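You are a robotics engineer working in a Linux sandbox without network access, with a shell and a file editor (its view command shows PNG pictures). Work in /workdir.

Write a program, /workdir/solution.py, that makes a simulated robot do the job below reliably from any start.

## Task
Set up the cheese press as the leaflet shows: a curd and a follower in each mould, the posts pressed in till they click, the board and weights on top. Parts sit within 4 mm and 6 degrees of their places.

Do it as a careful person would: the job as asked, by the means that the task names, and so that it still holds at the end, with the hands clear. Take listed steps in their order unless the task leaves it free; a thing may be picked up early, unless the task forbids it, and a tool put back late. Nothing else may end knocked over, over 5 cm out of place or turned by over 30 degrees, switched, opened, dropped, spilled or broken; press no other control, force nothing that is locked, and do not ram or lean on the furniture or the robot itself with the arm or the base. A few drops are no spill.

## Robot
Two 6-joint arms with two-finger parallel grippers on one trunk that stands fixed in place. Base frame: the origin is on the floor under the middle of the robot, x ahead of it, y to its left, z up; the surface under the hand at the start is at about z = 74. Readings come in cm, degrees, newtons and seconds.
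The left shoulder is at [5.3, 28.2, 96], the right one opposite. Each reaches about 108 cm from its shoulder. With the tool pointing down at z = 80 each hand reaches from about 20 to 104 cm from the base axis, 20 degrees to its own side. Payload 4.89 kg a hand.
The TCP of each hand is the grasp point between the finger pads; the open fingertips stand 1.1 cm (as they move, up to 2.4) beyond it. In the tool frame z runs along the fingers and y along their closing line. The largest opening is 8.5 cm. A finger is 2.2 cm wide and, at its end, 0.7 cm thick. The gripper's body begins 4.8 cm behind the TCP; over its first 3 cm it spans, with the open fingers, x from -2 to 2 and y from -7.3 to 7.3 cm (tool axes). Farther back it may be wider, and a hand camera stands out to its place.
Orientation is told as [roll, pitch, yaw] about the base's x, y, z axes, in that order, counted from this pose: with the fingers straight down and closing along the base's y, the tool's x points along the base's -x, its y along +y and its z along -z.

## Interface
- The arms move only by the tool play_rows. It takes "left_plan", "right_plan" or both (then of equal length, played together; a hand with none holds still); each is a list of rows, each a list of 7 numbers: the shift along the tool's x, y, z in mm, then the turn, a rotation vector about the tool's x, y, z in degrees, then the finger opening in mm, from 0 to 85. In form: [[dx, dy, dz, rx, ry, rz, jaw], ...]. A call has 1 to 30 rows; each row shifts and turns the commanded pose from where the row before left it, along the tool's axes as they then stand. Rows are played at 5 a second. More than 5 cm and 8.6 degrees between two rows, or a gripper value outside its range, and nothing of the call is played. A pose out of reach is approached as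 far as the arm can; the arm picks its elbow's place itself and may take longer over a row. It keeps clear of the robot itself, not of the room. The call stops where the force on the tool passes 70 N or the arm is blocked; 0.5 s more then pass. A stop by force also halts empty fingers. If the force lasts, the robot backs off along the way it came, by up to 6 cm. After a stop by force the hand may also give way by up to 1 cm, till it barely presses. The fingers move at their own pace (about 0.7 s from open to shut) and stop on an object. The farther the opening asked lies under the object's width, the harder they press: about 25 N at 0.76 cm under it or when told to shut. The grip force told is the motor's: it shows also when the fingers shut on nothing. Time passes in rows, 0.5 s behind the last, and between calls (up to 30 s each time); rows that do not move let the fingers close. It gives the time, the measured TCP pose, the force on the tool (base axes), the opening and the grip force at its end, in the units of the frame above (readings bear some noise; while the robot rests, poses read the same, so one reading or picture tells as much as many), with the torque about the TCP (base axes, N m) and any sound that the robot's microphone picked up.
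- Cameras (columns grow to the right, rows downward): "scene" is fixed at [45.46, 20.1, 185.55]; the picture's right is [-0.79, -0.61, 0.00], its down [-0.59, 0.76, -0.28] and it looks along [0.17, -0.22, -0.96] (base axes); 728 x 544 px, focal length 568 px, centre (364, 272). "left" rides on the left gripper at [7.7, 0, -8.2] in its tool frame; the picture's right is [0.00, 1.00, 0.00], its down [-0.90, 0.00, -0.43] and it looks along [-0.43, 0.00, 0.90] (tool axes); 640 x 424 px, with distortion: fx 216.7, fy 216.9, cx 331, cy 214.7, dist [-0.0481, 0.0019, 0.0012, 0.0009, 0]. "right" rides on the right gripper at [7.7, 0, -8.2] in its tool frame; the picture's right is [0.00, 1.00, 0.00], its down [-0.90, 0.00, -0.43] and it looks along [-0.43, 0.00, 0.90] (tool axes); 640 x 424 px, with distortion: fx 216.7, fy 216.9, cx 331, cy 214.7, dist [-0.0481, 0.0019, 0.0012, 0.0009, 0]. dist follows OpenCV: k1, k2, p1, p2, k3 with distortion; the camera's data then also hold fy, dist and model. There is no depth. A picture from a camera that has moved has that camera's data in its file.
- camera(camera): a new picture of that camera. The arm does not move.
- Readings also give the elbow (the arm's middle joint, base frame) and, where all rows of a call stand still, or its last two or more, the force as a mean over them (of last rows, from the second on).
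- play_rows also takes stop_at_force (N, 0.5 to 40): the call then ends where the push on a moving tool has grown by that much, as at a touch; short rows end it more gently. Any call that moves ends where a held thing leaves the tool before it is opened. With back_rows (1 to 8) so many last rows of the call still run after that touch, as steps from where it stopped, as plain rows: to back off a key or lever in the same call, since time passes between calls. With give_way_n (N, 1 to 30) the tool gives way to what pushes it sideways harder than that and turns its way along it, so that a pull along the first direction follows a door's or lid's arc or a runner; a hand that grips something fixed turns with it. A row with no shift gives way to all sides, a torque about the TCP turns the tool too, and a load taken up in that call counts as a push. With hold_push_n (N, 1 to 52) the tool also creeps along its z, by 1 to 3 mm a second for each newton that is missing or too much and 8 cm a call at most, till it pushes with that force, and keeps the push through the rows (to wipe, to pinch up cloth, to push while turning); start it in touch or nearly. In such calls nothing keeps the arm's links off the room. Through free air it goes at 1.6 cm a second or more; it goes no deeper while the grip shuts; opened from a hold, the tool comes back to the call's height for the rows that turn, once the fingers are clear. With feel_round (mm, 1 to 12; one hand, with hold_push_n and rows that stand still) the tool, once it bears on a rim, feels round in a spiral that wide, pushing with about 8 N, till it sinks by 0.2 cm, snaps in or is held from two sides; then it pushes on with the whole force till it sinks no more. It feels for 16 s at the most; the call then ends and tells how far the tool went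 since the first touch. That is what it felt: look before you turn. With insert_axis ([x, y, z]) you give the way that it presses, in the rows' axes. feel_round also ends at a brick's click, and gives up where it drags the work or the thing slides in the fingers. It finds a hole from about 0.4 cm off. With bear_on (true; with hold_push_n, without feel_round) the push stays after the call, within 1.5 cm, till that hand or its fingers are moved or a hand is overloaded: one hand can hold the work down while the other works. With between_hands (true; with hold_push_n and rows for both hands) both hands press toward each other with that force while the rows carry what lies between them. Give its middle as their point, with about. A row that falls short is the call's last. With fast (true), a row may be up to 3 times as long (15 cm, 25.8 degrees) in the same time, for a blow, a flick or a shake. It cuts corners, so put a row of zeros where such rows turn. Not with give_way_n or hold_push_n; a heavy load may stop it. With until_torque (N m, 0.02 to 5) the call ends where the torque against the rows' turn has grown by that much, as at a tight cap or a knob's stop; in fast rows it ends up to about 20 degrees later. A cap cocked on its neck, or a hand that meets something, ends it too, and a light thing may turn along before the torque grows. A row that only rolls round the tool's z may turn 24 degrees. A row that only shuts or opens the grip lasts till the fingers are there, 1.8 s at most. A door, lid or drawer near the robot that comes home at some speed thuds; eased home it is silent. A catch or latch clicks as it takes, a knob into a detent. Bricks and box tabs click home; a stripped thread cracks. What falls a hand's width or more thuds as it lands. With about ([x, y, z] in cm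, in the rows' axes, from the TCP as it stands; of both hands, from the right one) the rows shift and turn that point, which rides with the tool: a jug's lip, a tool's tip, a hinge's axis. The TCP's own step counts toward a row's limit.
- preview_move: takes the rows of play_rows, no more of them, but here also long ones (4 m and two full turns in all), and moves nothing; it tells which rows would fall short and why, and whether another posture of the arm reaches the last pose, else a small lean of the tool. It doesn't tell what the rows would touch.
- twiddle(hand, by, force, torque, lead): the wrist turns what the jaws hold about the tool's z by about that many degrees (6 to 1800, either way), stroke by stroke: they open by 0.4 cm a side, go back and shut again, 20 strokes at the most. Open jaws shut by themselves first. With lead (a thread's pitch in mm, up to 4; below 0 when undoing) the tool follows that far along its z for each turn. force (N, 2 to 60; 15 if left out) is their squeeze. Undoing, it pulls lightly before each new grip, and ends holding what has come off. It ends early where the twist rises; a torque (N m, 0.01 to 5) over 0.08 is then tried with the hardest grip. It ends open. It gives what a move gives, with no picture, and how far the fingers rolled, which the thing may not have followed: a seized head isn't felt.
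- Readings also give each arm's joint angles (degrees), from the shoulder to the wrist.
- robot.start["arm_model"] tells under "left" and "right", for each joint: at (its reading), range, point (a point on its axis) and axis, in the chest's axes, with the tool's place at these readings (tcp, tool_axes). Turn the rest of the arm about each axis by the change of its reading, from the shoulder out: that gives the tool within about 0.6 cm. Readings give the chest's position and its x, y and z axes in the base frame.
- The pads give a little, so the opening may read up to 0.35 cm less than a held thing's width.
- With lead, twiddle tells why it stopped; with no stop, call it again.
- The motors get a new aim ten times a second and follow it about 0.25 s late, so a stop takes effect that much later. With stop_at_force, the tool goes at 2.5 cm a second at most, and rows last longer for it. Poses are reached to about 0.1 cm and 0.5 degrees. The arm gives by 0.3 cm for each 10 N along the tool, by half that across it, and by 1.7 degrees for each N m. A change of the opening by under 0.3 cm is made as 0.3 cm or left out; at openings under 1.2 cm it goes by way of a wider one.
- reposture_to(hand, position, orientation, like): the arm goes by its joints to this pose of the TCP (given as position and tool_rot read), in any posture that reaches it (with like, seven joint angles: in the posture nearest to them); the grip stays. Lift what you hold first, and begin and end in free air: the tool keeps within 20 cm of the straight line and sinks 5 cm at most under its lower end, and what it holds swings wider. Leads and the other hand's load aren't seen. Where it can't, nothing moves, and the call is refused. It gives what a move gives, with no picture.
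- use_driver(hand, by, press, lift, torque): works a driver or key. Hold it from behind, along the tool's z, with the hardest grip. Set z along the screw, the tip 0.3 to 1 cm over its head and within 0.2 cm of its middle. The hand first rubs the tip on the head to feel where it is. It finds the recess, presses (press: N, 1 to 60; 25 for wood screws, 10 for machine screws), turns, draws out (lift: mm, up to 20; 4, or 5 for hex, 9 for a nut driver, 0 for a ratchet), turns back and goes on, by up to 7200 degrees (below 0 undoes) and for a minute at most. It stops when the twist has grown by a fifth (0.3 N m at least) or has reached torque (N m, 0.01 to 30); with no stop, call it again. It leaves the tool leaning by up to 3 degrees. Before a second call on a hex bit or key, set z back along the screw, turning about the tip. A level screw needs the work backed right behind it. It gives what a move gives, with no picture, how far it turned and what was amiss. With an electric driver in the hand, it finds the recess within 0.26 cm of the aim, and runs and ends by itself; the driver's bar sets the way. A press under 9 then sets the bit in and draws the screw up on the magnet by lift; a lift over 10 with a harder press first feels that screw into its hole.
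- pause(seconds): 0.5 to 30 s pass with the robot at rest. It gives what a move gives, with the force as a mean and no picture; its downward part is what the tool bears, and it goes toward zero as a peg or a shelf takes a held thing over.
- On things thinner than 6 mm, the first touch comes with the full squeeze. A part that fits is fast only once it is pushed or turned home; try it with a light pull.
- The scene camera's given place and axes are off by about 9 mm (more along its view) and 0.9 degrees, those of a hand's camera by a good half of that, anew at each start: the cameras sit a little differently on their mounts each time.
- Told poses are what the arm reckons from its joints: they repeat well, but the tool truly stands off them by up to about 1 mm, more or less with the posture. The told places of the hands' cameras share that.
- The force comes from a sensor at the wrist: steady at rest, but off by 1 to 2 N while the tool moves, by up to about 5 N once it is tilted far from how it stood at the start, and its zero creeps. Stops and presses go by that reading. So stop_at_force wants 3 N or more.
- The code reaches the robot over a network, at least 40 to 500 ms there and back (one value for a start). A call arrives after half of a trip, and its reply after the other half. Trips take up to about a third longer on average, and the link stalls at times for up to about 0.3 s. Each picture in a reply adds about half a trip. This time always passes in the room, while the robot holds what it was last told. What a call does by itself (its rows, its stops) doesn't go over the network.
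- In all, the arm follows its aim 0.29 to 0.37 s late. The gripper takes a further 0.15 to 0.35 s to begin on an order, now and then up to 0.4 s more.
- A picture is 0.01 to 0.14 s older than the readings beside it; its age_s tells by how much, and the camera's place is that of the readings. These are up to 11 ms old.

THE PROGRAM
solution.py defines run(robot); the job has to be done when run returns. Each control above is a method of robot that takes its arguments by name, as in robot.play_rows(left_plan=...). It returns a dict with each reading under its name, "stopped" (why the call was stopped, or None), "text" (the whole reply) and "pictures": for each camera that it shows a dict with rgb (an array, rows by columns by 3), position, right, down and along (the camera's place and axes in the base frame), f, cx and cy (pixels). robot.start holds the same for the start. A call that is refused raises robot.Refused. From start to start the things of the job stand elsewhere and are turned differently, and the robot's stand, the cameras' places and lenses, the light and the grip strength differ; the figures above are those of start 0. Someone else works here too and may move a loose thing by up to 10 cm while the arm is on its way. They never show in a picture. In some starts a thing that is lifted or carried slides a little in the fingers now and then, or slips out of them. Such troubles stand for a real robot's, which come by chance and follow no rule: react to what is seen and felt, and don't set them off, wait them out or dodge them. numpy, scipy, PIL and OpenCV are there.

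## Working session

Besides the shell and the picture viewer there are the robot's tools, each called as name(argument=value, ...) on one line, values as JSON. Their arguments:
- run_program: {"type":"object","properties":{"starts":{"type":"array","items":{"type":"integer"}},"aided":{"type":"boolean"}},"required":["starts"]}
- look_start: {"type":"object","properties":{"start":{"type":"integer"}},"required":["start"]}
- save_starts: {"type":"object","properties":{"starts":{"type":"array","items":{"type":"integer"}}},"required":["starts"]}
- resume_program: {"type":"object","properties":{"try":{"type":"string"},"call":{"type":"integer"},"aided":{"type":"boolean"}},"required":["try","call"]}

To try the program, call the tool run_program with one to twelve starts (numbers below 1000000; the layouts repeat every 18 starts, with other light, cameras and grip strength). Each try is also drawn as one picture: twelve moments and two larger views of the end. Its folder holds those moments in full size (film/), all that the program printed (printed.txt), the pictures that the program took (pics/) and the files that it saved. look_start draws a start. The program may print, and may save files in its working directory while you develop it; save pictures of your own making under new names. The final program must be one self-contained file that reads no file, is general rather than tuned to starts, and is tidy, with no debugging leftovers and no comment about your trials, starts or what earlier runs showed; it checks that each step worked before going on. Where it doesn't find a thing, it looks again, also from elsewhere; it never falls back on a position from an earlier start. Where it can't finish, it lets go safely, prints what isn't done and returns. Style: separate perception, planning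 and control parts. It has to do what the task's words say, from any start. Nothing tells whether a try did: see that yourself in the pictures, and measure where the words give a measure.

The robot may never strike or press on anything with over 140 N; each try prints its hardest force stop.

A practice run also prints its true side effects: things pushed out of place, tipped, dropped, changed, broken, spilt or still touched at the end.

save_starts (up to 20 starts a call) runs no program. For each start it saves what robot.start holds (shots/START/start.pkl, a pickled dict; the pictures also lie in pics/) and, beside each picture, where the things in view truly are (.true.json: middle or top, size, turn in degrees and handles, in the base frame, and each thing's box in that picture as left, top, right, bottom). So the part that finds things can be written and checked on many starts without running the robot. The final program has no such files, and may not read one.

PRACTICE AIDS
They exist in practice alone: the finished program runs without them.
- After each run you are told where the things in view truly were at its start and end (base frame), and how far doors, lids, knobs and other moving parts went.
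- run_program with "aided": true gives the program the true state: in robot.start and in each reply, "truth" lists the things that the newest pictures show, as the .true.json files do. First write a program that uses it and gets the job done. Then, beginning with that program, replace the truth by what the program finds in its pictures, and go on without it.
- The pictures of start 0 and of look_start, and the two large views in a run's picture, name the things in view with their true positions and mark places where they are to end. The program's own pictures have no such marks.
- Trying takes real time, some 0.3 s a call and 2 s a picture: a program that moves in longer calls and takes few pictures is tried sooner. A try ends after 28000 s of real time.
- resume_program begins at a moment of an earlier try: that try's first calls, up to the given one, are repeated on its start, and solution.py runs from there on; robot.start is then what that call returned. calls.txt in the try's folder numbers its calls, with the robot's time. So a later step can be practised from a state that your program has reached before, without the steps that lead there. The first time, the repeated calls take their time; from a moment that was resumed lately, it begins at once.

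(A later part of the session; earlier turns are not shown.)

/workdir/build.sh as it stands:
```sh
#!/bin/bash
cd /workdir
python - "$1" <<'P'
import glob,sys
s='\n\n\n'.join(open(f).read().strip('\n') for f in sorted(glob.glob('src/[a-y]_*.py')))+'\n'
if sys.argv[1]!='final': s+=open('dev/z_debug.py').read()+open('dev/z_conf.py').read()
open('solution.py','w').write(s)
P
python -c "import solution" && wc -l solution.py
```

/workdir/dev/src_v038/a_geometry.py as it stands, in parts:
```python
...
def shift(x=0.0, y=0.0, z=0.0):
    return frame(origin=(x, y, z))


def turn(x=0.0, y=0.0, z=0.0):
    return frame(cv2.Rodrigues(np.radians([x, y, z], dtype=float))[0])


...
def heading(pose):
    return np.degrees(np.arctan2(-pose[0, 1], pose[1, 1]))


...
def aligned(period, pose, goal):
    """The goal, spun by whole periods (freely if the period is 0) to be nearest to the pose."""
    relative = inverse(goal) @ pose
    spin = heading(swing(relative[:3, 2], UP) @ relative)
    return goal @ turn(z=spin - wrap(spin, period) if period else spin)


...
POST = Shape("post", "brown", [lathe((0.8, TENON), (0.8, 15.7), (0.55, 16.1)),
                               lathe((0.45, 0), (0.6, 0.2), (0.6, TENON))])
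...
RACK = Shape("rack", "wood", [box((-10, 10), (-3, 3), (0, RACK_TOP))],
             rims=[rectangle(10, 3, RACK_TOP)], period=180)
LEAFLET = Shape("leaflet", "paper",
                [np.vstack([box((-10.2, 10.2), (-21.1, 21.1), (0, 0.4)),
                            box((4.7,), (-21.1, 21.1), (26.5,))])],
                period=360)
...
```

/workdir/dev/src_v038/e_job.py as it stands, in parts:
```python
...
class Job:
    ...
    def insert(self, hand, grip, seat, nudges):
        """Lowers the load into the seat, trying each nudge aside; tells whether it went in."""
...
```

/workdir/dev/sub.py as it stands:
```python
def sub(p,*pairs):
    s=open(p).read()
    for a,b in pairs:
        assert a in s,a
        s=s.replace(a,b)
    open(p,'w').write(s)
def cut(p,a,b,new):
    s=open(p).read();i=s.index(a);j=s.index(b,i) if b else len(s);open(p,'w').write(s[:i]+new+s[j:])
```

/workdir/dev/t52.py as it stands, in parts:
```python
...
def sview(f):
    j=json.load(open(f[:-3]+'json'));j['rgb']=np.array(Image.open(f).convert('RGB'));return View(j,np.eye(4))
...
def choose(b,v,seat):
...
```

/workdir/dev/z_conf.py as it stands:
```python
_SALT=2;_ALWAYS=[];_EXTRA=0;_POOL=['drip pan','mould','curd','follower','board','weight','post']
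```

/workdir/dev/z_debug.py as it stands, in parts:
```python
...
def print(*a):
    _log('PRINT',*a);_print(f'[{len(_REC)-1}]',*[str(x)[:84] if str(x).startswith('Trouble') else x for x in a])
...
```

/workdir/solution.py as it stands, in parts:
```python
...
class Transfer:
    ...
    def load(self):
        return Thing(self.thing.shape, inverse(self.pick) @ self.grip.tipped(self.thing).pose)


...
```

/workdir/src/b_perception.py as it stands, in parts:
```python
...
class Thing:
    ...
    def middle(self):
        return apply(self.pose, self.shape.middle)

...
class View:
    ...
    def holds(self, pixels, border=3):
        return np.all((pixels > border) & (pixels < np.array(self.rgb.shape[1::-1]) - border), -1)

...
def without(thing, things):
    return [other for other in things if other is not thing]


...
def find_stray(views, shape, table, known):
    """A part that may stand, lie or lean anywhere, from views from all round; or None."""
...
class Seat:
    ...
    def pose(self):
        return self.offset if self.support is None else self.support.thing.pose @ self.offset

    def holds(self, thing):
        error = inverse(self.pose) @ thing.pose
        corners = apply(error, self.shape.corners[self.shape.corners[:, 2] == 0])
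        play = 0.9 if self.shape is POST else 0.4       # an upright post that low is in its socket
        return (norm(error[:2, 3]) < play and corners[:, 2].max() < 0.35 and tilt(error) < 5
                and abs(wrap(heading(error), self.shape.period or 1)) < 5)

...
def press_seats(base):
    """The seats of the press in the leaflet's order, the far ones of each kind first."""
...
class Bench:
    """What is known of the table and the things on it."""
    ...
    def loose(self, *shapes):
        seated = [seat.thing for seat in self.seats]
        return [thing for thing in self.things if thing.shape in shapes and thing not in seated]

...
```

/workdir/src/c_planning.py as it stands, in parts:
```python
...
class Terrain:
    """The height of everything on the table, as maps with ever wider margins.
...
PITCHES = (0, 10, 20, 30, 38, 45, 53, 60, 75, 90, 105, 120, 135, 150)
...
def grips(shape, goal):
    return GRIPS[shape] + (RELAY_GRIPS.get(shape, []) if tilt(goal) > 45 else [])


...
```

run_program(starts=[2013,2014,2015,2016,2017,2018,2019,2020,2021,2022,2030,2048])

```text
start 2013: the program ran to its end; ended at 782 s after 422 calls; force stops 0; side effects: none; picture: runs/042_start2013/film.png
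truly, at the start (base frame, cm): cheese press base middle [83.6, 4.1, 75.8], turned 3.0 degrees; drip pan middle [84.8, -26.6, 75.0], turned 177.0 degrees; cheese mould middle [67.5, -42.2, 77.3], turned 10.0 degrees; curd round middle [67.1, -9.9, 76.8], turned -140.0 degrees; follower middle [83.5, -39.2, 76.9], turned -120.0 degrees; cheese mould middle [98.7, -11.1, 77.3], turned -35.0 degrees; curd round middle [67.1, -33.6, 76.0], turned -67.0 degrees; follower middle [83.0, -8.9, 76.9], turned -143.0 degrees; pressing board middle [78.2, 27.7, 76.4], turned -94.0 degrees; iron weight middle [63.7, -0.5, 75.3], turned -134.0 degrees; iron weight middle [95.8, 46.5, 75.3], turned 8.0 degrees; iron weight middle [59.4, 9.0, 75.3], turned 142.0 degrees; press post middle [93.3, 31.3, 83.1], turned -95.0 degrees; press post middle [92.8, 26.4, 83.1], turned -95.0 degrees; press post middle [92.4, 21.4, 83.1], turned -95.0 degrees; press post middle [91.9, 16.4, 83.1], turned -95.0 degrees
truly, at the end (base frame, cm): cheese press base middle [83.7, 4.1, 75.8], turned 3.0 degrees; drip pan middle [83.8, 1.8, 78.0], turned 3.0 degrees; cheese mould middle [87.5, 4.3, 80.7], turned 19.0 degrees; follower middle [87.4, 4.2, 84.7], turned -114.0 degrees; cheese mould middle [80.0, 3.8, 80.7], turned -28.0 degrees; follower middle [80.0, 3.8, 84.7], turned -155.0 degrees; pressing board middle [83.8, 4.1, 90.0], turned -177.0 degrees; iron weight middle [83.8, 4.1, 90.3], turned -132.0 degrees; iron weight middle [89.9, 4.5, 90.3], turned 10.0 degrees; iron weight middle [77.7, 3.8, 90.3], turned 160.0 degrees; press post middle [74.2, -1.0, 83.6], turned -76.0 degrees; press post middle [73.7, 8.0, 83.6], turned -103.0 degrees; press post middle [93.2, 9.2, 83.6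], turned -144.0 degrees; press post middle [93.8, 0.2, 83.6], turned -141.0 degrees
Trouble: a move was stopped in row 7 (right hand): the held thing left the tool; the commanded pose is now the measured one.
The cheese press is set up.

start 2014: the program ran to its end; ended at 889 s after 423 calls; force stops 0; side effects: none; picture: runs/042_start2014/film.png
truly, at the start (base frame, cm): cheese press base middle [75.0, 4.4, 75.8], turned -92.0 degrees; drip pan middle [86.0, -19.7, 75.0], turned 0.0 degrees; cheese mould middle [63.6, -39.8, 77.3], turned 13.0 degrees; curd round middle [60.2, 7.3, 76.0], turned -169.0 degrees; follower middle [75.6, -46.3, 76.9], turned 83.0 degrees; cheese mould middle [62.2, -30.6, 77.3], turned -79.0 degrees; curd round middle [81.3, -32.1, 76.0], turned 69.0 degrees; follower middle [72.4, -14.2, 76.9], turned -30.0 degrees; pressing board middle [74.0, 31.9, 76.4], turned -92.0 degrees; iron weight middle [63.9, 50.8, 75.3], turned -83.0 degrees; iron weight middle [60.6, 39.2, 75.3], turned -27.0 degrees; iron weight middle [60.2, 18.4, 75.3], turned 58.0 degrees; press post middle [87.4, 35.8, 83.1], turned -91.0 degrees; press post middle [87.3, 30.8, 83.1], turned -91.0 degrees; press post middle [87.2, 25.8, 83.1], turned -91.0 degrees; press post middle [87.1, 20.8, 83.1], turned -91.0 degrees
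truly, at the end (base frame, cm): cheese press base middle [74.9, 4.4, 75.8], turned -92.0 degrees; drip pan middle [72.7, 4.5, 78.0], turned -92.0 degrees; cheese mould middle [75.1, 8.1, 80.7], turned 72.0 degrees; follower middle [74.8, 0.6, 84.7], turned 81.0 degrees; cheese mould middle [74.8, 0.6, 80.7], turned -47.0 degrees; follower middle [75.1, 8.2, 84.7], turned -25.0 degrees; pressing board middle [74.9, 4.4, 90.0], turned -92.0 degrees; iron weight middle [74.7, -1.6, 90.3], turned -87.0 degrees; iron weight middle [75.0, 10.5, 90.3], turned -114.0 degrees; iron weight middle [74.9, 4.4, 90.3], turned 68.0 degrees; press post middle [79.7, 14.1, 83.6], turned -153.0 degrees; press post middle [79.2, -5.5, 83.6], turned -75.0 degrees; press post middle [70.2, -5.3, 83.6], turned -92.0 degrees; press post middle [70.7, 14.3, 83.6], turned -32.0 degrees
Trouble: a move was stopped in row 6 (right hand): the held thing left the tool; the commanded pose is now the measured one.
The cheese press is set up.

start 2015: the program ran to its end; ended at 755 s after 407 calls; force stops 0; side effects: none; picture: runs/042_start2015/film.png
truly, at the start (base frame, cm): cheese press base middle [71.2, -10.2, 75.8], turned -85.0 degrees; drip pan middle [77.6, -49.0, 75.0], turned 128.0 degrees; cheese mould middle [63.1, -30.1, 77.3], turned -102.0 degrees; curd round middle [51.2, -4.8, 76.0], turned -81.0 degrees; follower middle [51.4, -46.5, 76.9], turned -42.0 degrees; cheese mould middle [60.5, -44.6, 77.3], turned -85.0 degrees; curd round middle [48.3, -36.2, 76.8], turned 5.0 degrees; follower middle [57.2, -57.4, 76.9], turned 103.0 degrees; pressing board middle [63.5, 17.0, 76.4], turned -90.0 degrees; iron weight middle [70.8, 35.2,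 75.3], turned 119.0 degrees; iron weight middle [51.0, 20.7, 75.3], turned 99.0 degrees; iron weight middle [54.0, -15.7, 75.3], turned 139.0 degrees; press post middle [75.8, 26.3, 83.1], turned -89.0 degrees; press post middle [75.9, 21.3, 83.1], turned -89.0 degrees; press post middle [76.0, 16.3, 83.1], turned -89.0 degrees; press post middle [76.1, 11.3, 83.1], turned -89.0 degrees
truly, at the end (base frame, cm): cheese press base middle [71.4, -10.2, 75.8], turned -85.0 degrees; drip pan middle [69.2, -10.5, 78.0], turned -85.0 degrees; cheese mould middle [71.8, -14.2, 80.7], turned -97.0 degrees; follower middle [71.8, -14.3, 84.7], turned -39.0 degrees; cheese mould middle [71.2, -6.7, 80.7], turned -28.0 degrees; follower middle [71.2, -6.7, 84.7], turned 107.0 degrees; pressing board middle [71.4, -10.3, 90.0], turned -85.0 degrees; iron weight middle [71.9, -16.3, 90.3], turned 109.0 degrees; iron weight middle [71.3, -10.2, 90.3], turned 75.0 degrees; iron weight middle [70.8, -4.2, 90.3], turned 101.0 degrees; press post middle [67.8, -20.4, 83.6], turned -100.0 degrees; press post middle [66.1, -0.9, 83.6], turned -101.0 degrees; press post middle [75.0, -0.1, 83.6], turned -40.0 degrees; press post middle [76.8, -19.6, 83.6], turned -131.0 degrees
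Trouble: a move was stopped in row 5 (left hand): the held thing left the tool; the commanded pose is now the measured one.
The cheese press is set up.

start 2016: the program ran to its end; ended at 847 s after 385 calls; force stops 0; side effects: none; picture: runs/042_start2016/film.png
truly, at the start (base frame, cm): cheese press base middle [76.8, -8.4, 75.8], turned -90.0 degrees; drip pan middle [83.3, -34.2, 75.0], turned -90.0 degrees; cheese mould middle [70.2, -31.7, 77.3], turned -96.0 degrees; curd round middle [51.5, -20.4, 76.5], turned 83.0 degrees; follower middle [69.6, -49.2, 76.9], turned 67.0 degrees; cheese mould middle [61.0, -10.1, 77.3], turned 119.0 degrees; curd round middle [55.9, -30.5, 76.8], turned 94.0 degrees; follower middle [58.1, -48.7, 76.9], turned -172.0 degrees; pressing board middle [67.8, 20.9, 76.4], turned -92.0 degrees; iron weight middle [56.4, 19.5, 75.3], turned 91.0 degrees; iron weight middle [93.4, 31.3, 75.3], turned -106.0 degrees; iron weight middle [59.3, 0.8, 75.3], turned -82.0 degrees; press post middle [84.5, 26.0, 83.1], turned -105.0 degrees; press post middle [83.2, 21.1, 83.1], turned -105.0 degrees; press post middle [82.0, 16.3, 83.1], turned -105.0 degrees; press post middle [80.7, 11.5, 83.1], turned -105.0 degrees
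truly, at the end (base frame, cm): cheese press base middle [76.8, -8.4, 75.8], turned -90.0 degrees; drip pan middle [74.5, -8.4, 78.0], turned -90.0 degrees; cheese mould middle [76.8, -4.7, 80.7], turned -67.0 degrees; follower middle [76.8, -12.1, 84.7], turned 70.0 degrees; cheese mould middle [76.8, -12.1, 80.7], turned 122.0 degrees; follower middle [76.9, -4.7, 84.7], turned -172.0 degrees; pressing board middle [76.8, -8.4, 90.0], turned -90.0 degrees; iron weight middle [76.9, -2.3, 90.3], turned 136.0 degrees; iron weight middle [76.7, -14.5, 90.3], turned -164.0 degrees; iron weight middle [76.7, -8.4, 90.3], turned -68.0 degrees; press post middle [81.3, 1.4, 83.6], turned -180.0 degrees; press post middle [72.3, -18.2, 83.6], turned -90.0 degrees; press post middle [72.3, 1.4, 83.6], turned -105.0 degrees; press post middle [81.3, -18.2, 83.6], turned -119.0 degrees
The cheese press is set up.

start 2017: the program ran to its end; ended at 836 s after 514 calls; force stops 0; side effects: cp follower0 on the floor; picture: runs/042_start2017/film.png
truly, at the start (base frame, cm): cheese press base middle [73.4, -2.4, 75.8], turned 84.0 degrees; drip pan middle [93.8, -23.3, 75.0], turned -174.0 degrees; cheese mould middle [53.8, -3.0, 77.3], turned -128.0 degrees; curd round middle [53.3, -11.8, 76.8], turned 84.0 degrees; follower middle [56.1, -33.6, 76.9], turned -43.0 degrees; cheese mould middle [70.1, -25.7, 77.3], turned -69.0 degrees; curd round middle [59.1, -46.3, 76.0], turned 154.0 degrees; follower middle [77.4, -37.0, 76.9], turned -143.0 degrees; pressing board middle [71.2, 34.1, 76.4], turned -94.0 degrees; iron weight middle [55.8, 47.5, 75.3], turned 37.0 degrees; iron weight middle [53.1, 30.2, 75.3], turned 40.0 degrees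; iron weight middle [58.1, 11.4, 75.3], turned -79.0 degrees; press post middle [83.6, 44.0, 83.1], turned -88.0 degrees; press post middle [83.8, 39.0, 83.1], turned -88.0 degrees; press post middle [83.9, 34.0, 83.1], turned -88.0 degrees; press post middle [84.1, 29.0, 83.1], turned -88.0 degrees
truly, at the end (base frame, cm): cheese press base middle [73.4, -2.4, 75.8], turned 84.0 degrees; drip pan middle [75.8, -2.6, 78.0], turned 84.0 degrees; cheese mould middle [74.0, 1.4, 80.7], turned -123.0 degrees; follower middle [66.6, 1.7, 2.0], turned 70.0 degrees; cheese mould middle [73.1, -6.2, 80.7], turned -14.0 degrees; curd round middle [73.4, -6.2, 79.8], turned -56.0 degrees; follower middle [74.0, 1.4, 84.7], turned -115.0 degrees; pressing board middle [71.2, 34.1, 76.4], turned -94.0 degrees; iron weight middle [55.8, 47.5, 75.3], turned 37.0 degrees; iron weight middle [53.1, 30.2, 75.3], turned 40.0 degrees; iron weight middle [58.1, 11.4, 75.3], turned -79.0 degrees; press post middle [83.6, 44.0, 83.1], turned -88.0 degrees; press post middle [83.8, 39.0, 83.1], turned -88.0 degrees; press post middle [83.9, 34.0, 83.1], turned -88.0 degrees; press post middle [84.1, 29.0, 83.1], turned -88.0 degrees
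Trouble: a move was stopped in row 18 (right hand): the held thing left the tool; the commanded pose is now the measured one.
Trouble: a move was stopped in row 13 (right hand): the held thing left the tool; the commanded pose is now the measured one.
Trouble: a follower is nowhere to be seen.
Trouble: a follower is nowhere to be seen.
Trouble: a follower is nowhere to be seen.
Trouble: a follower is nowhere to be seen.
Trouble: a follower is nowhere to be seen.
Trouble: a follower is nowhere to be seen.
Trouble: a follower is nowhere to be seen.
Trouble: a follower is nowhere to be seen.
Trouble: a follower is nowhere to be seen.
Trouble: a follower is nowhere to be seen.
Trouble: a follower is nowhere to be seen.
Stopped: a step failed too often.
Not done: follower, post, post, post, post, board, weight, weight, weight.

start 2018: the program ran to its end; ended at 718 s after 373 calls; force stops 0; side effects: none; picture: runs/042_start2018/film.png
truly, at the start (base frame, cm): cheese press base middle [66.5, -10.0, 75.8], turned -87.0 degrees; drip pan middle [70.5, -35.7, 75.0], turned 112.0 degrees; cheese mould middle [56.7, -33.0, 77.3], turned -84.0 degrees; curd round middle [46.4, -9.3, 76.0], turned -121.0 degrees; follower middle [52.2, -43.2, 76.9], turned 178.0 degrees; cheese mould middle [57.5, -53.0, 77.3], turned -123.0 degrees; curd round middle [49.3, -17.5, 76.0], turned 125.0 degrees; follower middle [75.1, -54.6, 76.9], turned 37.0 degrees; pressing board middle [56.5, 20.3, 76.4], turned -93.0 degrees; iron weight middle [43.7, 25.6, 75.3], turned 152.0 degrees; iron weight middle [39.3, 4.2, 75.3], turned -93.0 degrees; iron weight middle [44.0, 16.5, 75.3], turned -73.0 degrees; press post middle [72.7, 23.1, 83.1], turned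 -101.0 degrees; press post middle [71.8, 18.1, 83.1], turned -101.0 degrees; press post middle [70.8, 13.2, 83.1], turned -101.0 degrees; press post middle [69.9, 8.3, 83.1], turned -101.0 degrees
truly, at the end (base frame, cm): cheese press base middle [66.5, -10.1, 75.8], turned -87.0 degrees; drip pan middle [64.2, -10.2, 78.0], turned -87.0 degrees; cheese mould middle [66.8, -13.9, 80.7], turned -80.0 degrees; follower middle [66.8, -13.9, 84.7], turned -177.0 degrees; cheese mould middle [66.2, -6.2, 80.7], turned -136.0 degrees; follower middle [66.2, -6.2, 84.7], turned 40.0 degrees; pressing board middle [66.4, -10.0, 90.0], turned -87.0 degrees; iron weight middle [66.7, -16.0, 90.3], turned 141.0 degrees; iron weight middle [66.4, -10.0, 90.3], turned -90.0 degrees; iron weight middle [66.1, -3.9, 90.3], turned -128.0 degrees; press post middle [61.5, -0.5, 83.6], turned -102.0 degrees; press post middle [62.6, -20.1, 83.6], turned -72.0 degrees; press post middle [71.5, -19.6, 83.6], turned -148.0 degrees; press post middle [70.5, 0.0, 83.6], turned -101.0 degrees
The cheese press is set up.

start 2019: the program ran to its end; ended at 659 s after 385 calls; force stops 0; side effects: none; picture: runs/042_start2019/film.png
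truly, at the start (base frame, cm): cheese press base middle [69.1, -4.5, 75.8], turned -90.0 degrees; drip pan middle [81.7, -42.0, 75.0], turned 85.0 degrees; cheese mould middle [78.2, -25.1, 77.3], turned -92.0 degrees; curd round middle [67.9, -52.8, 76.0], turned 148.0 degrees; follower middle [55.1, -52.1, 76.9], turned -111.0 degrees; cheese mould middle [67.5, -23.9, 77.3], turned -51.0 degrees; curd round middle [48.7, -33.7, 76.4], turned -41.0 degrees; follower middle [49.6, -41.8, 76.9], turned 105.0 degrees; pressing board middle [63.5, 22.0, 76.4], turned -90.0 degrees; iron weight middle [52.1, 4.7, 75.3], turned 120.0 degrees; iron weight middle [54.8, 39.0, 75.3], turned 78.0 degrees; iron weight middle [49.4, -7.8, 75.3], turned 59.0 degrees; press post middle [75.2, 28.8, 83.1], turned -75.0 degrees; press post middle [76.4, 24.0, 83.1], turned -75.0 degrees; press post middle [77.7, 19.2, 83.1], turned -75.0 degrees; press post middle [79.0, 14.3, 83.1], turned -75.0 degrees
truly, at the end (base frame, cm): cheese press base middle [69.1, -4.5, 75.8], turned -90.0 degrees; drip pan middle [66.9, -4.5, 78.0], turned -90.0 degrees; cheese mould middle [69.2, -0.8, 80.7], turned -63.0 degrees; follower middle [69.3, -0.8, 84.7], turned -98.0 degrees; cheese mould middle [69.2, -8.2, 80.7], turned -52.0 degrees; follower middle [69.2, -8.2, 84.7], turned 107.0 degrees; pressing board middle [69.1, -4.5, 90.0], turned -90.0 degrees; iron weight middle [69.1, -4.5, 90.3], turned 106.0 degrees; iron weight middle [69.1, -10.6, 90.3], turned 74.0 degrees; iron weight middle [69.0, 1.6, 90.3], turned 13.0 degrees; press post middle [73.6, -14.3, 83.6], turned -75.0 degrees; press post middle [64.7, 5.3, 83.6], turned -76.0 degrees; press post middle [64.6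, -14.3, 83.6], turned -59.0 degrees; press post middle [73.7, 5.3, 83.6], turned -44.0 degrees
The cheese press is set up.

start 2020: the program ran to its end; ended at 774 s after 386 calls; force stops 0; side effects: none; picture: runs/042_start2020/film.png
truly, at the start (base frame, cm): cheese press base middle [65.3, 2.2, 75.8], turned -176.0 degrees; drip pan middle [89.1, -36.4, 75.0], turned 4.0 degrees; cheese mould middle [87.9, -1.4, 77.3], turned 97.0 degrees; curd round middle [76.8, -13.8, 76.0], turned 25.0 degrees; follower middle [67.9, -35.8, 76.9], turned -172.0 degrees; cheese mould middle [77.0, -50.1, 77.3], turned -169.0 degrees; curd round middle [70.1, -24.4, 76.0], turned 178.0 degrees; follower middle [57.7, -37.0, 76.9], turned -27.0 degrees; pressing board middle [68.5, 27.0, 76.4], turned -90.0 degrees; iron weight middle [56.3, 38.6, 75.3], turned -109.0 degrees; iron weight middle [53.7, 20.7, 75.3], turned -136.0 degrees; iron weight middle [83.3, 8.4, 75.3], turned 85.0 degrees; press post middle [80.7, 32.6, 83.1], turned -75.0 degrees; press post middle [82.0, 27.8, 83.1], turned -75.0 degrees; press post middle [83.3, 22.9, 83.1], turned -75.0 degrees; press post middle [84.6, 18.1, 83.1], turned -75.0 degrees
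truly, at the end (base frame, cm): cheese press base middle [65.3, 2.2, 75.8], turned -176.0 degrees; drip pan middle [65.2, 4.5, 78.0], turned -176.0 degrees; cheese mould middle [61.5, 1.9, 80.7], turned 99.0 degrees; follower middle [69.0, 2.5, 84.7], turned -169.0 degrees; cheese mould middle [69.1, 2.5, 80.7], turned -165.0 degrees; follower middle [61.4, 1.9, 84.7], turned -21.0 degrees; pressing board middle [65.4, 2.3, 90.0], turned -176.0 degrees; iron weight middle [71.4, 2.7, 90.3], turned -106.0 degrees; iron weight middle [65.3, 2.3, 90.3], turned -146.0 degrees; iron weight middle [59.3, 1.9, 90.3], turned -122.0 degrees; press post middle [55.2, 6.1, 83.6], turned -72.0 degrees; press post middle [55.8, -2.9, 83.6], turned -72.0 degrees; press post middle [74.8, 7.4, 83.6], turned -56.0 degrees; press post middle [75.4, -1.6, 83.6], turned -55.0 degrees
The cheese press is set up.

start 2021: the program ran to its end; ended at 656 s after 378 calls; force stops 0; side effects: none; picture: runs/042_start2021/film.png
truly, at the start (base frame, cm): cheese press base middle [73.3, 7.5, 75.8], turned 171.0 degrees; drip pan middle [94.4, -28.6, 75.0], turned 38.0 degrees; cheese mould middle [54.4, 3.9, 77.3], turned -56.0 degrees; curd round middle [51.1, -12.1, 76.5], turned -10.0 degrees; follower middle [81.6, -11.6, 76.9], turned 55.0 degrees; cheese mould middle [67.4, -26.7, 77.3], turned 66.0 degrees; curd round middle [67.9, -9.6, 76.0], turned -39.0 degrees; follower middle [68.1, -50.0, 76.9], turned 65.0 degrees; pressing board middle [68.9, 34.7, 76.4], turned -93.0 degrees; iron weight middle [93.5, 40.1, 75.3], turned -163.0 degrees; iron weight middle [52.7, 14.2, 75.3], turned -26.0 degrees; iron weight middle [57.0, 25.4, 75.3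], turned 92.0 degrees; press post middle [81.4, 43.8, 83.1], turned -92.0 degrees; press post middle [81.2, 38.8, 83.1], turned -92.0 degrees; press post middle [81.1, 33.8, 83.1], turned -92.0 degrees; press post middle [80.9, 28.9, 83.1], turned -92.0 degrees
truly, at the end (base frame, cm): cheese press base middle [73.4, 7.5, 75.8], turned 171.0 degrees; drip pan middle [73.8, 9.8, 78.0], turned 170.0 degrees; cheese mould middle [77.2, 7.0, 80.7], turned -51.0 degrees; follower middle [77.2, 7.0, 84.7], turned 60.0 degrees; cheese mould middle [69.7, 8.2, 80.7], turned 90.0 degrees; follower middle [69.7, 8.2, 84.7], turned 73.0 degrees; pressing board middle [73.3, 7.4, 90.0], turned -10.0 degrees; iron weight middle [67.3, 8.5, 90.3], turned -175.0 degrees; iron weight middle [73.2, 7.4, 90.3], turned -31.0 degrees; iron weight middle [79.2, 6.4, 90.3], turned 83.0 degrees; press post middle [83.8, 10.3, 83.6], turned -174.0 degrees; press post middle [62.9, 4.7, 83.6], turned -99.0 degrees; press post middle [64.4, 13.5, 83.6], turned -54.0 degrees; press post middle [82.3, 1.4, 83.6], turned -55.0 degrees
The cheese press is set up.

start 2022: the program ran to its end; ended at 847 s after 409 calls; force stops 0; side effects: none; picture: runs/042_start2022/film.png
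truly, at the start (base frame, cm): cheese press base middle [81.2, 3.9, 75.8], turned -96.0 degrees; drip pan middle [98.6, -21.2, 75.0], turned -82.0 degrees; cheese mould middle [95.4, -5.2, 77.3], turned 92.0 degrees; curd round middle [68.0, -28.2, 76.0], turned 165.0 degrees; follower middle [81.2, -39.4, 76.9], turned 165.0 degrees; cheese mould middle [85.6, -24.7, 77.3], turned 65.0 degrees; curd round middle [71.8, -36.7, 76.0], turned 84.0 degrees; follower middle [90.9, -36.7, 76.9], turned -175.0 degrees; pressing board middle [79.6, 41.4, 76.4], turned -90.0 degrees; iron weight middle [65.2, 28.2, 75.3], turned -4.0 degrees; iron weight middle [64.9, 0.2, 75.3], turned -21.0 degrees; iron weight middle [66.0, 18.9, 75.3], turned 151.0 degrees; press post middle [93.2, 42.9, 83.1], turned -86.0 degrees; press post middle [93.5, 37.9, 83.1], turned -86.0 degrees; press post middle [93.9, 32.9, 83.1], turned -86.0 degrees; press post middle [94.2, 28.0, 83.1], turned -86.0 degrees
truly, at the end (base frame, cm): cheese press base middle [82.9, -2.3, 75.8], turned -99.0 degrees; drip pan middle [80.7, -2.1, 78.0], turned -99.0 degrees; cheese mould middle [82.5, -6.2, 80.7], turned 138.0 degrees; follower middle [82.5, -6.3, 84.7], turned -160.0 degrees; cheese mould middle [83.5, 1.4, 80.7], turned 87.0 degrees; follower middle [83.5, 1.3, 84.7], turned -163.0 degrees; pressing board middle [82.8, -2.3, 90.0], turned -99.0 degrees; iron weight middle [83.7, 3.7, 90.3], turned -103.0 degrees; iron weight middle [82.8, -2.3, 90.3], turned -21.0 degrees; iron weight middle [81.9, -8.3, 90.3], turned -160.0 degrees; press post middle [85.9, -12.7, 83.6], turned -80.0 degrees; press post middle [79.9, 8.0, 83.6], turned -80.0 degrees; press post middle [77.0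, -11.3, 83.6], turned -99.0 degrees; press post middle [88.8, 6.7, 83.6], turned -128.0 degrees
Trouble: a move was stopped in row 4 (left hand): the held thing left the tool; the commanded pose is now the measured one.
The cheese press is set up.

start 2030: the program ran to its end; ended at 1225 s after 678 calls; force stops 0; side effects: none; picture: runs/042_start2030/film.png
truly, at the start (base frame, cm): cheese press base middle [90.9, -11.4, 75.8], turned -83.0 degrees; drip pan middle [103.2, -49.1, 75.0], turned 80.0 degrees; cheese mould middle [76.7, -8.0, 77.3], turned 107.0 degrees; curd round middle [79.4, -44.0, 76.0], turned -103.0 degrees; follower middle [91.5, -31.1, 76.9], turned 56.0 degrees; cheese mould middle [67.2, -50.2, 77.3], turned -103.0 degrees; curd round middle [68.6, -30.1, 76.8], turned 96.0 degrees; follower middle [89.8, -56.2, 76.9], turned 86.0 degrees; pressing board middle [78.2, 17.2, 76.4], turned -95.0 degrees; iron weight middle [65.4, 6.9, 75.3], turned 71.0 degrees; iron weight middle [64.0, -2.0, 75.3], turned -23.0 degrees; iron weight middle [66.6, -13.7, 75.3], turned -35.0 degrees; press post middle [90.5, 26.1, 83.1], turned -86.0 degrees; press post middle [90.9, 21.1, 83.1], turned -86.0 degrees; press post middle [91.2, 16.1, 83.1], turned -86.0 degrees; press post middle [91.6, 11.1, 83.1], turned -86.0 degrees
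truly, at the end (base frame, cm): cheese press base middle [90.9, -11.5, 75.8], turned -83.0 degrees; drip pan middle [88.7, -11.8, 78.0], turned -83.0 degrees; cheese mould middle [91.5, -15.4, 80.7], turned 101.0 degrees; follower middle [90.6, -7.8, 84.7], turned 60.0 degrees; cheese mould middle [90.6, -7.9, 80.7], turned -37.0 degrees; follower middle [91.5, -15.4, 84.7], turned 91.0 degrees; pressing board middle [78.2, 17.2, 76.4], turned -95.0 degrees; iron weight middle [65.4, 6.9, 75.3], turned 71.0 degrees; iron weight middle [64.0, -2.0, 75.3], turned -23.0 degrees; iron weight middle [66.6, -13.7, 75.3], turned -35.0 degrees; press post middle [87.6, -21.7, 83.6], turned -108.0 degrees; press post middle [94.2, -1.2, 83.6], turned -140.0 degrees; press post middle [96.5, -20.7, 83.6], turned -99.0 degrees; press post middle [104.4, 1.4, 74.8], turned 17.0 degrees
Trouble: the drip pan does not sit right.
Trouble: the follower is not where it was seen.
Trouble: a move was stopped in row 11 (right hand): the held thing left the tool; the commanded pose is now the measured one.
Trouble: no post can be brought to its place.
Trouble: no post can be brought to its place.
Trouble: no post can be brought to its place.
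Trouble: no post can be brought to its place.
Trouble: no post can be brought to its place.
Trouble: no post can be brought to its place.
Trouble: no post can be brought to its place.
Trouble: no post can be brought to its place.
Trouble: no post can be brought to its place.
Stopped: a step failed too often.
Not done: post, board, weight, weight, weight.

start 2048: the program ran to its end; ended at 910 s after 482 calls; force stops 0; side effects: none; picture: runs/042_start2048/film.png
truly, at the start (base frame, cm): cheese press base middle [90.9, -11.4, 75.8], turned -83.0 degrees; drip pan middle [103.2, -49.1, 75.0], turned 80.0 degrees; cheese mould middle [76.7, -8.0, 77.3], turned 107.0 degrees; curd round middle [79.4, -44.0, 76.0], turned -103.0 degrees; follower middle [91.5, -31.1, 76.9], turned 56.0 degrees; cheese mould middle [67.2, -50.2, 77.3], turned -103.0 degrees; curd round middle [68.6, -30.1, 76.8], turned 96.0 degrees; follower middle [89.8, -56.2, 76.9], turned 86.0 degrees; pressing board middle [78.2, 17.2, 76.4], turned -95.0 degrees; iron weight middle [65.4, 6.9, 75.3], turned 71.0 degrees; iron weight middle [64.0, -2.0, 75.3], turned -23.0 degrees; iron weight middle [66.6, -13.7, 75.3], turned -35.0 degrees; press post middle [90.5, 26.1, 83.1], turned -86.0 degrees; press post middle [90.9, 21.1, 83.1], turned -86.0 degrees; press post middle [91.2, 16.1, 83.1], turned -86.0 degrees; press post middle [91.6, 11.1, 83.1], turned -86.0 degrees
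truly, at the end (base frame, cm): cheese press base middle [90.9, -11.4, 75.8], turned -83.0 degrees; drip pan middle [88.7, -11.8, 78.0], turned -83.0 degrees; cheese mould middle [90.6, -7.8, 80.7], turned -37.0 degrees; follower middle [90.6, -7.8, 84.7], turned 88.0 degrees; pressing board middle [90.9, -11.5, 90.0], turned -83.0 degrees; iron weight middle [90.9, -11.5, 90.3], turned 96.0 degrees; iron weight middle [91.6, -17.5, 90.3], turned -30.0 degrees; iron weight middle [90.1, -5.5, 90.3], turned 14.0 degrees; press post middle [94.3, -1.2, 83.6], turned -84.0 degrees; press post middle [87.6, -21.7, 83.6], turned -97.0 degrees; press post middle [85.3, -2.2, 83.6], turned -99.0 degrees; press post middle [96.6, -20.6, 83.6], turned -98.0 degrees
Trouble: a move was stopped in row 7 (right hand): the held thing left the tool; the commanded pose is now the measured one.
Trouble: a move was stopped in row 7 (right hand): the held thing left the tool; the commanded pose is now the measured one.
The cheese press is set up.
```

View /workdir/runs/042_start2017/film.png

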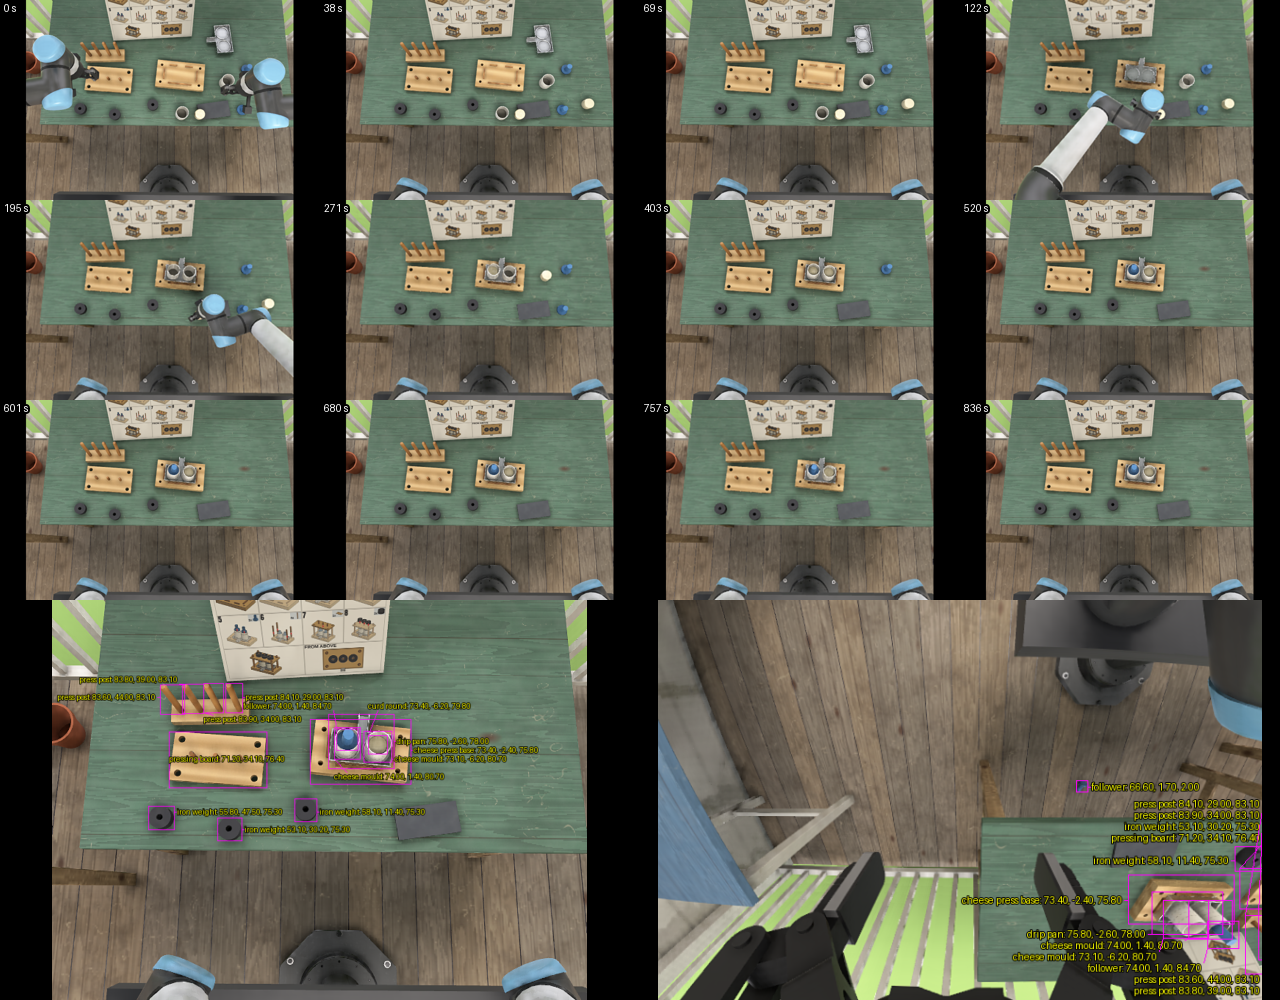

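View /workdir/runs/042_start2030/film.png

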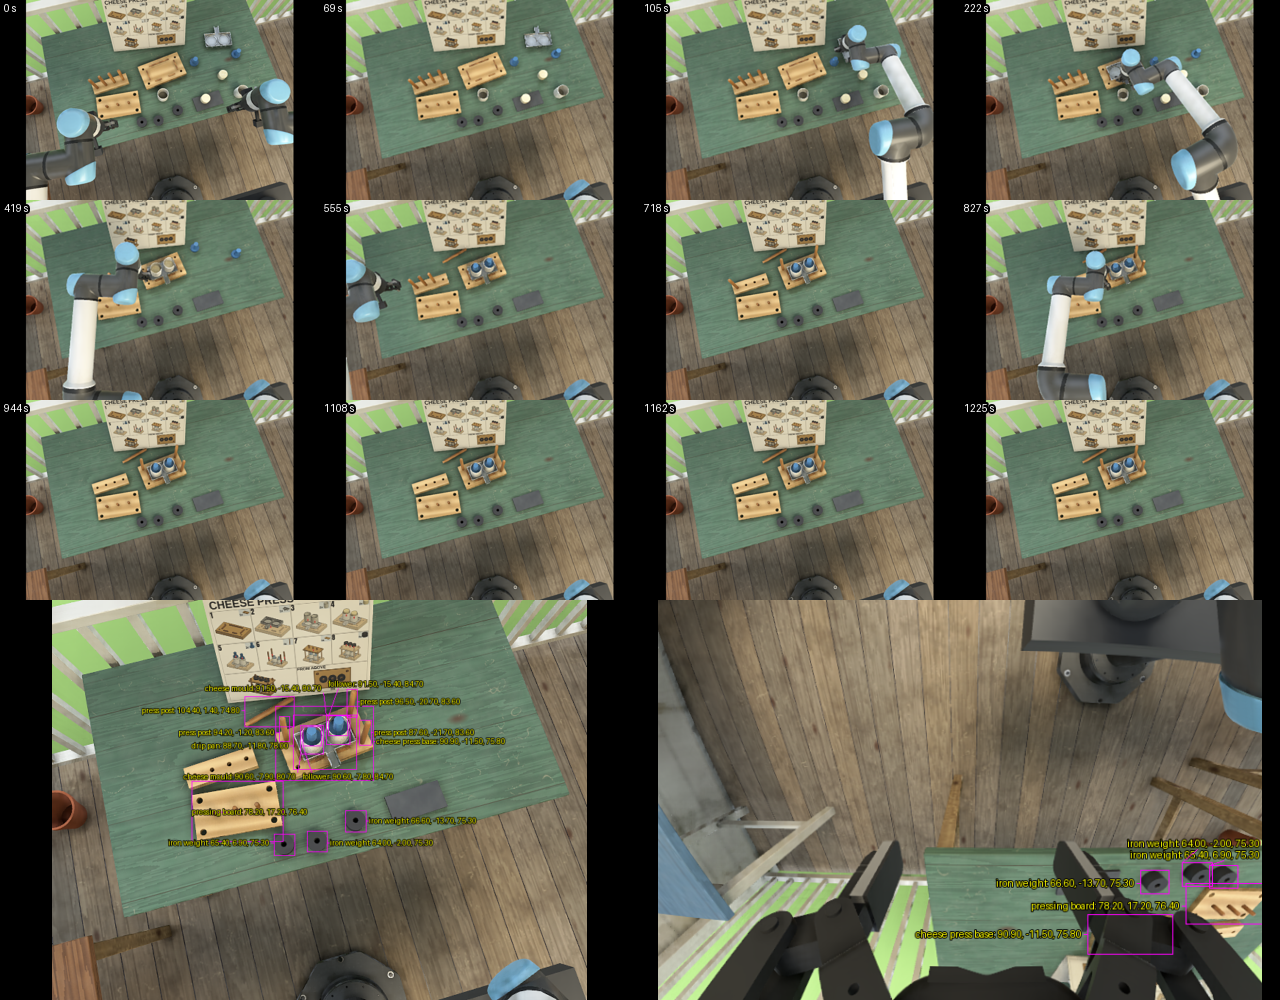

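```bash
cd /workdir; cp solution.py dev/solution_v042.py; cp -r src dev/src_v042; for s in 2017 2030; do ls runs/042_start$s/pics | grep scene.png | tr '\n' ' '; echo; done; python - <<'E'
import glob,json
for f in sorted(glob.glob('runs/042_start2017/pics/*.json')):
    n=int(f.split('/')[-1][:3])
    if 150<n<290: print(f.split('/')[-1][:-5],[round(x) for x in json.load(open(f))['position']],end='; ')
E
```

```text
000_scene.png 004_scene.png 020_scene.png 021_scene.png 037_scene.png 038_scene.png 169_scene.png 245_scene.png 273_scene.png 299_scene.png 350_scene.png 378_scene.png 404_scene.png 430_scene.png 457_scene.png 483_scene.png 509_scene.png 536_scene.png 
000_scene.png 004_scene.png 020_scene.png 021_scene.png 037_scene.png 038_scene.png 039_scene.png 103_scene.png 266_scene.png 348_scene.png 376_scene.png 405_scene.png 434_scene.png 462_scene.png 466_scene.png 494_scene.png 501_scene.png 527_scene.png 534_scene.png 559_scene.png 566_scene.png 591_scene.png 598_scene.png 623_scene.png 630_scene.png 655_scene.png 662_scene.png 687_scene.png 694_scene.png 719_scene.png 
169_scene [40, 8, 190]; 172_right [66, -40, 108]; 174_right [85, -38, 108]; 176_right [79, -16, 108]; 178_right [66, -12, 108]; 183_left [66, 20, 108]; 185_left [81, 21, 108]; 187_left [85, 45, 108]; 189_left [66, 47, 108]; 194_right [66, -26, 92]; 197_right [66, -25, 86]; 211_right [65, -7, 99]; 218_right [65, -7, 97]; 225_right [65, -7, 97]; 229_right [48, -34, 93]; 233_right [48, -34, 87]; 245_scene [40, 8, 190]; 248_right [66, -40, 108]; 250_right [85, -38, 108]; 252_right [79, -16, 108]; 254_right [65, -12, 108]; 258_left [65, 20, 108]; 260_left [81, 21, 108]; 262_left [85, 45, 108]; 264_left [66, 48, 108]; 273_scene [40, 8, 190]; 275_right [65, -29, 116]; 277_right [80, -29, 116]; 280_left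 [73, 9, 116]; 282_left [65, 2, 116]; 284_left [65, 31, 116]; 287_left [80, 30, 116]; 289_left [81, 53, 116]; 
```

```bash
cd /workdir && cat > dev/t57.py <<'E'
exec(open('/workdir/dev/t52.py').read().split("if __name__")[0])
def case2030():
    v=sview('runs/042_start2030/pics/038_scene.png');b=Bench(v);base=b.base.thing
    base.pose=aligned(180,turn(z=-83),base.pose);off=shift(*(np.array([90.9,-11.5])-base.pose[:2,3]))
    b.seats=press_seats(b.base)
    for seat in b.seats[:10]:
        p=b.loose(seat.shape)[0];p.pose=seat.pose;seat.thing=p
    b.things.remove(b.loose(POST)[0])
    v=sview('runs/042_start2030/pics/719_scene.png')
    post=find_stray([v],POST,b.table,b.things);b.things.append(post)
    for t in b.things:t.pose=off@t.pose
    v.pose=off@v.pose
    return v,b,post
if __name__=='__main__':
    v,b,post=case2030();seat=b.seats[10]
    print('post',post.middle,post.pose[:3,2],post.match,[(t.shape.name,t.pose[:2,3],round(heading(t.pose))) for t in b.things if t.shape in(LEAFLET,RACK)])
    post.pose=shift(*(np.array([104.4,1.4])-post.middle[:2]))@post.pose
    for flip in (0,1):
        if flip:post.pose=post.pose@shift(z=16.1)@turn(y=180)
        for name,others in (('all',without(post,b.things)),('no leaflet',[t for t in without(post,b.things) if t.shape is not LEAFLET]),('none',[])):
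            ter=Terrain(others)
            P=[(a.side[0],round(float(g.point[2]),1),sg*p,s,round(float(c),1)) for a in arms for g in grips(POST,post.pose) for p in PITCHES for sg in(1,-1) for c,s,_ in holds(a,ter,post,g,sg*p,g.approach)]
            print(flip,name,len(P),P[:10])
        print(choose(b,v,seat)[1])
E
python dev/t57.py
```

```text
Traceback (most recent call last):
  File "/workdir/dev/t57.py", line 15, in <module>
    v,b,post=case2030();seat=b.seats[10]
             ~~~~~~~~^^
  File "/workdir/dev/t57.py", line 11, in case2030
    for t in b.things:t.pose=off@t.pose
                                 ^^^^^^
AttributeError: 'NoneType' object has no attribute 'pose'
```

```bash
cd /workdir && python - <<'E'
import sys; sys.path.insert(0,'dev')
from sub import *
sub('dev/t57.py',('''    post=find_stray([v],POST,b.table,b.things);b.things.append(post)
    for t in b.things:t.pose=off@t.pose
''','''    for t in b.things:t.pose=off@t.pose
    vs=[sview(f) for f in sorted(glob.glob('runs/042_start2030/pics/*t.png')) if 694<int(f.split('/')[-1][:3])<719]
    post=find_stray(vs,POST,b.table,b.things);b.things.append(post)
'''))
E
python dev/t57.py
```

```text
post [104.25   1.27  75.12] [ 0.28 -0.96 -0.  ] 0.6786254904240392 [('leaflet', array([116.99, -10.18]), -10), ('rack', array([91.23, 18.54]), 94)]
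0 all 2 [('l', 0.4, 135, 10, 4.3), ('l', 2.0, 135, 10, 5.6)]
0 no leaflet 2 [('l', 0.4, 135, 10, 4.3), ('l', 2.0, 135, 10, 5.6)]
0 none 3 [('l', 0.4, 135, 10, 3.3), ('l', 0.4, 150, 10, 3.4), ('l', 2.0, 135, 10, 4.6)]
R(74,-9,-90;10s)
1 all 6 [('l', 12.9, -38, 170, 5.1), ('l', 12.9, -45, 170, 5.3), ('l', 14.5, -38, 170, 5.7), ('l', 14.5, -45, 170, 4.0), ('l', 14.5, 53, 350, 4.8), ('l', 14.5, -53, 170, 5.0)]
1 no leaflet 6 [('l', 12.9, -38, 170, 5.1), ('l', 12.9, -45, 170, 5.3), ('l', 14.5, -38, 170, 5.7), ('l', 14.5, -45, 170, 4.0), ('l', 14.5, 53, 350, 4.8), ('l', 14.5, -53, 170, 5.0)]
1 none 7 [('l', 12.9, -38, 170, 4.1), ('l', 12.9, -45, 170, 4.3), ('l', 14.5, -30, 170, 3.4), ('l', 14.5, -38, 170, 2.7), ('l', 14.5, -45, 170, 3.0), ('l', 14.5, 53, 350, 3.8), ('l', 14.5, -53, 170, 4.0)]
R(65,18,90;11s)
```

```bash
cd /workdir && ./build.sh
```

```text
2286 solution.py
```

run_program(starts=[2030,2017], aided=true)

```text
start 2030: the program ran to its end; ended at 767 s after 440 calls; force stops 0; side effects: none; picture: runs/043_start2030/film.png
truly, at the start (base frame, cm): cheese press base middle [90.9, -11.4, 75.8], turned -83.0 degrees; drip pan middle [103.2, -49.1, 75.0], turned 80.0 degrees; cheese mould middle [76.7, -8.0, 77.3], turned 107.0 degrees; curd round middle [79.4, -44.0, 76.0], turned -103.0 degrees; follower middle [91.5, -31.1, 76.9], turned 56.0 degrees; cheese mould middle [67.2, -50.2, 77.3], turned -103.0 degrees; curd round middle [68.6, -30.1, 76.8], turned 96.0 degrees; follower middle [89.8, -56.2, 76.9], turned 86.0 degrees; pressing board middle [78.2, 17.2, 76.4], turned -95.0 degrees; iron weight middle [65.4, 6.9, 75.3], turned 71.0 degrees; iron weight middle [64.0, -2.0, 75.3], turned -23.0 degrees; iron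 weight middle [66.6, -13.7, 75.3], turned -35.0 degrees; press post middle [90.5, 26.1, 83.1], turned -86.0 degrees; press post middle [90.9, 21.1, 83.1], turned -86.0 degrees; press post middle [91.2, 16.1, 83.1], turned -86.0 degrees; press post middle [91.6, 11.1, 83.1], turned -86.0 degrees
truly, at the end (base frame, cm): cheese press base middle [90.9, -11.5, 75.8], turned -83.0 degrees; drip pan middle [88.6, -11.8, 78.0], turned -83.0 degrees; cheese mould middle [91.4, -15.3, 80.7], turned 97.0 degrees; follower middle [91.4, -15.3, 84.7], turned 58.0 degrees; cheese mould middle [90.5, -7.8, 80.7], turned -36.0 degrees; follower middle [90.6, -7.8, 84.7], turned 91.0 degrees; pressing board middle [90.9, -11.4, 90.0], turned -83.0 degrees; iron weight middle [90.9, -11.5, 90.3], turned 97.0 degrees; iron weight middle [90.3, -5.4, 90.3], turned -8.0 degrees; iron weight middle [91.6, -17.5, 90.3], turned -29.0 degrees; press post middle [87.6, -21.7, 83.6], turned -84.0 degrees; press post middle [85.3, -2.3, 83.6], turned -99.0 degrees; press post middle [94.2, -1.2, 83.6], turned -114.0 degrees; press post middle [96.5, -20.7, 83.6], turned -138.0 degrees
[169] Trouble: the follower is not where it was seen.
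[440] The cheese press is set up.
calls 441 pics 110 cpu 51 snaps 4

start 2017: the program ran to its end; ended at 750 s after 356 calls; force stops 0; side effects: cp mould0 on the floor; picture: runs/043_start2017/film.png
truly, at the start (base frame, cm): cheese press base middle [73.4, -2.4, 75.8], turned 84.0 degrees; drip pan middle [93.8, -23.3, 75.0], turned -174.0 degrees; cheese mould middle [53.8, -3.0, 77.3], turned -128.0 degrees; curd round middle [53.3, -11.8, 76.8], turned 84.0 degrees; follower middle [56.1, -33.6, 76.9], turned -43.0 degrees; cheese mould middle [70.1, -25.7, 77.3], turned -69.0 degrees; curd round middle [59.1, -46.3, 76.0], turned 154.0 degrees; follower middle [77.4, -37.0, 76.9], turned -143.0 degrees; pressing board middle [71.2, 34.1, 76.4], turned -94.0 degrees; iron weight middle [55.8, 47.5, 75.3], turned 37.0 degrees; iron weight middle [53.1, 30.2, 75.3], turned 40.0 degrees; iron weight middle [58.1, 11.4, 75.3], turned -79.0 degrees; press post middle [83.6, 44.0, 83.1], turned -88.0 degrees; press post middle [83.8, 39.0, 83.1], turned -88.0 degrees; press post middle [83.9, 34.0, 83.1], turned -88.0 degrees; press post middle [84.1, 29.0, 83.1], turned -88.0 degrees
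truly, at the end (base frame, cm): cheese press base middle [77.7, -7.9, 75.8], turned 86.0 degrees; drip pan middle [80.0, -8.1, 78.0], turned 86.0 degrees; cheese mould middle [28.4, 3.5, 3.3], turned -136.0 degrees; curd round middle [53.3, -11.8, 76.8], turned 84.0 degrees; follower middle [56.1, -33.6, 76.9], turned -43.0 degrees; cheese mould middle [77.4, -11.7, 80.7], turned -57.0 degrees; curd round middle [59.1, -46.3, 76.0], turned 154.0 degrees; follower middle [77.4, -37.0, 76.9], turned -143.0 degrees; pressing board middle [71.2, 34.1, 76.4], turned -94.0 degrees; iron weight middle [55.8, 47.5, 75.3], turned 37.0 degrees; iron weight middle [53.1, 30.2, 75.3], turned 40.0 degrees; iron weight middle [58.1, 11.4, 75.3], turned -79.0 degrees; press post middle [83.6, 44.0, 83.1], turned -88.0 degrees; press post middle [83.8, 39.0, 83.1], turned -88.0 degrees; press post middle [83.9, 34.0, 83.1], turned -88.0 degrees; press post middle [84.1, 29.0, 83.1], turned -88.0 degrees
[13] Trouble: the views of the base do not agree.
[105] Trouble: a move was stopped in row 8 (right hand): the held thing left the tool; the
[132] Trouble: a mould is nowhere to be seen.
[165] Trouble: a mould is nowhere to be seen.
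[191] Trouble: a mould is nowhere to be seen.
[216] Trouble: a mould is nowhere to be seen.
[251] Trouble: no mould can be brought to its place.
[284] Trouble: no mould can be brought to its place.
[317] Trouble: no mould can be brought to its place.
[350] Trouble: no mould can be brought to its place.
[350] Stopped: a step failed too often.
[356] Not done: mould, curd, curd, follower, follower, post, post, post, post, board, weight, weight, weight.
calls 357 pics 124 cpu 176 snaps 0
```

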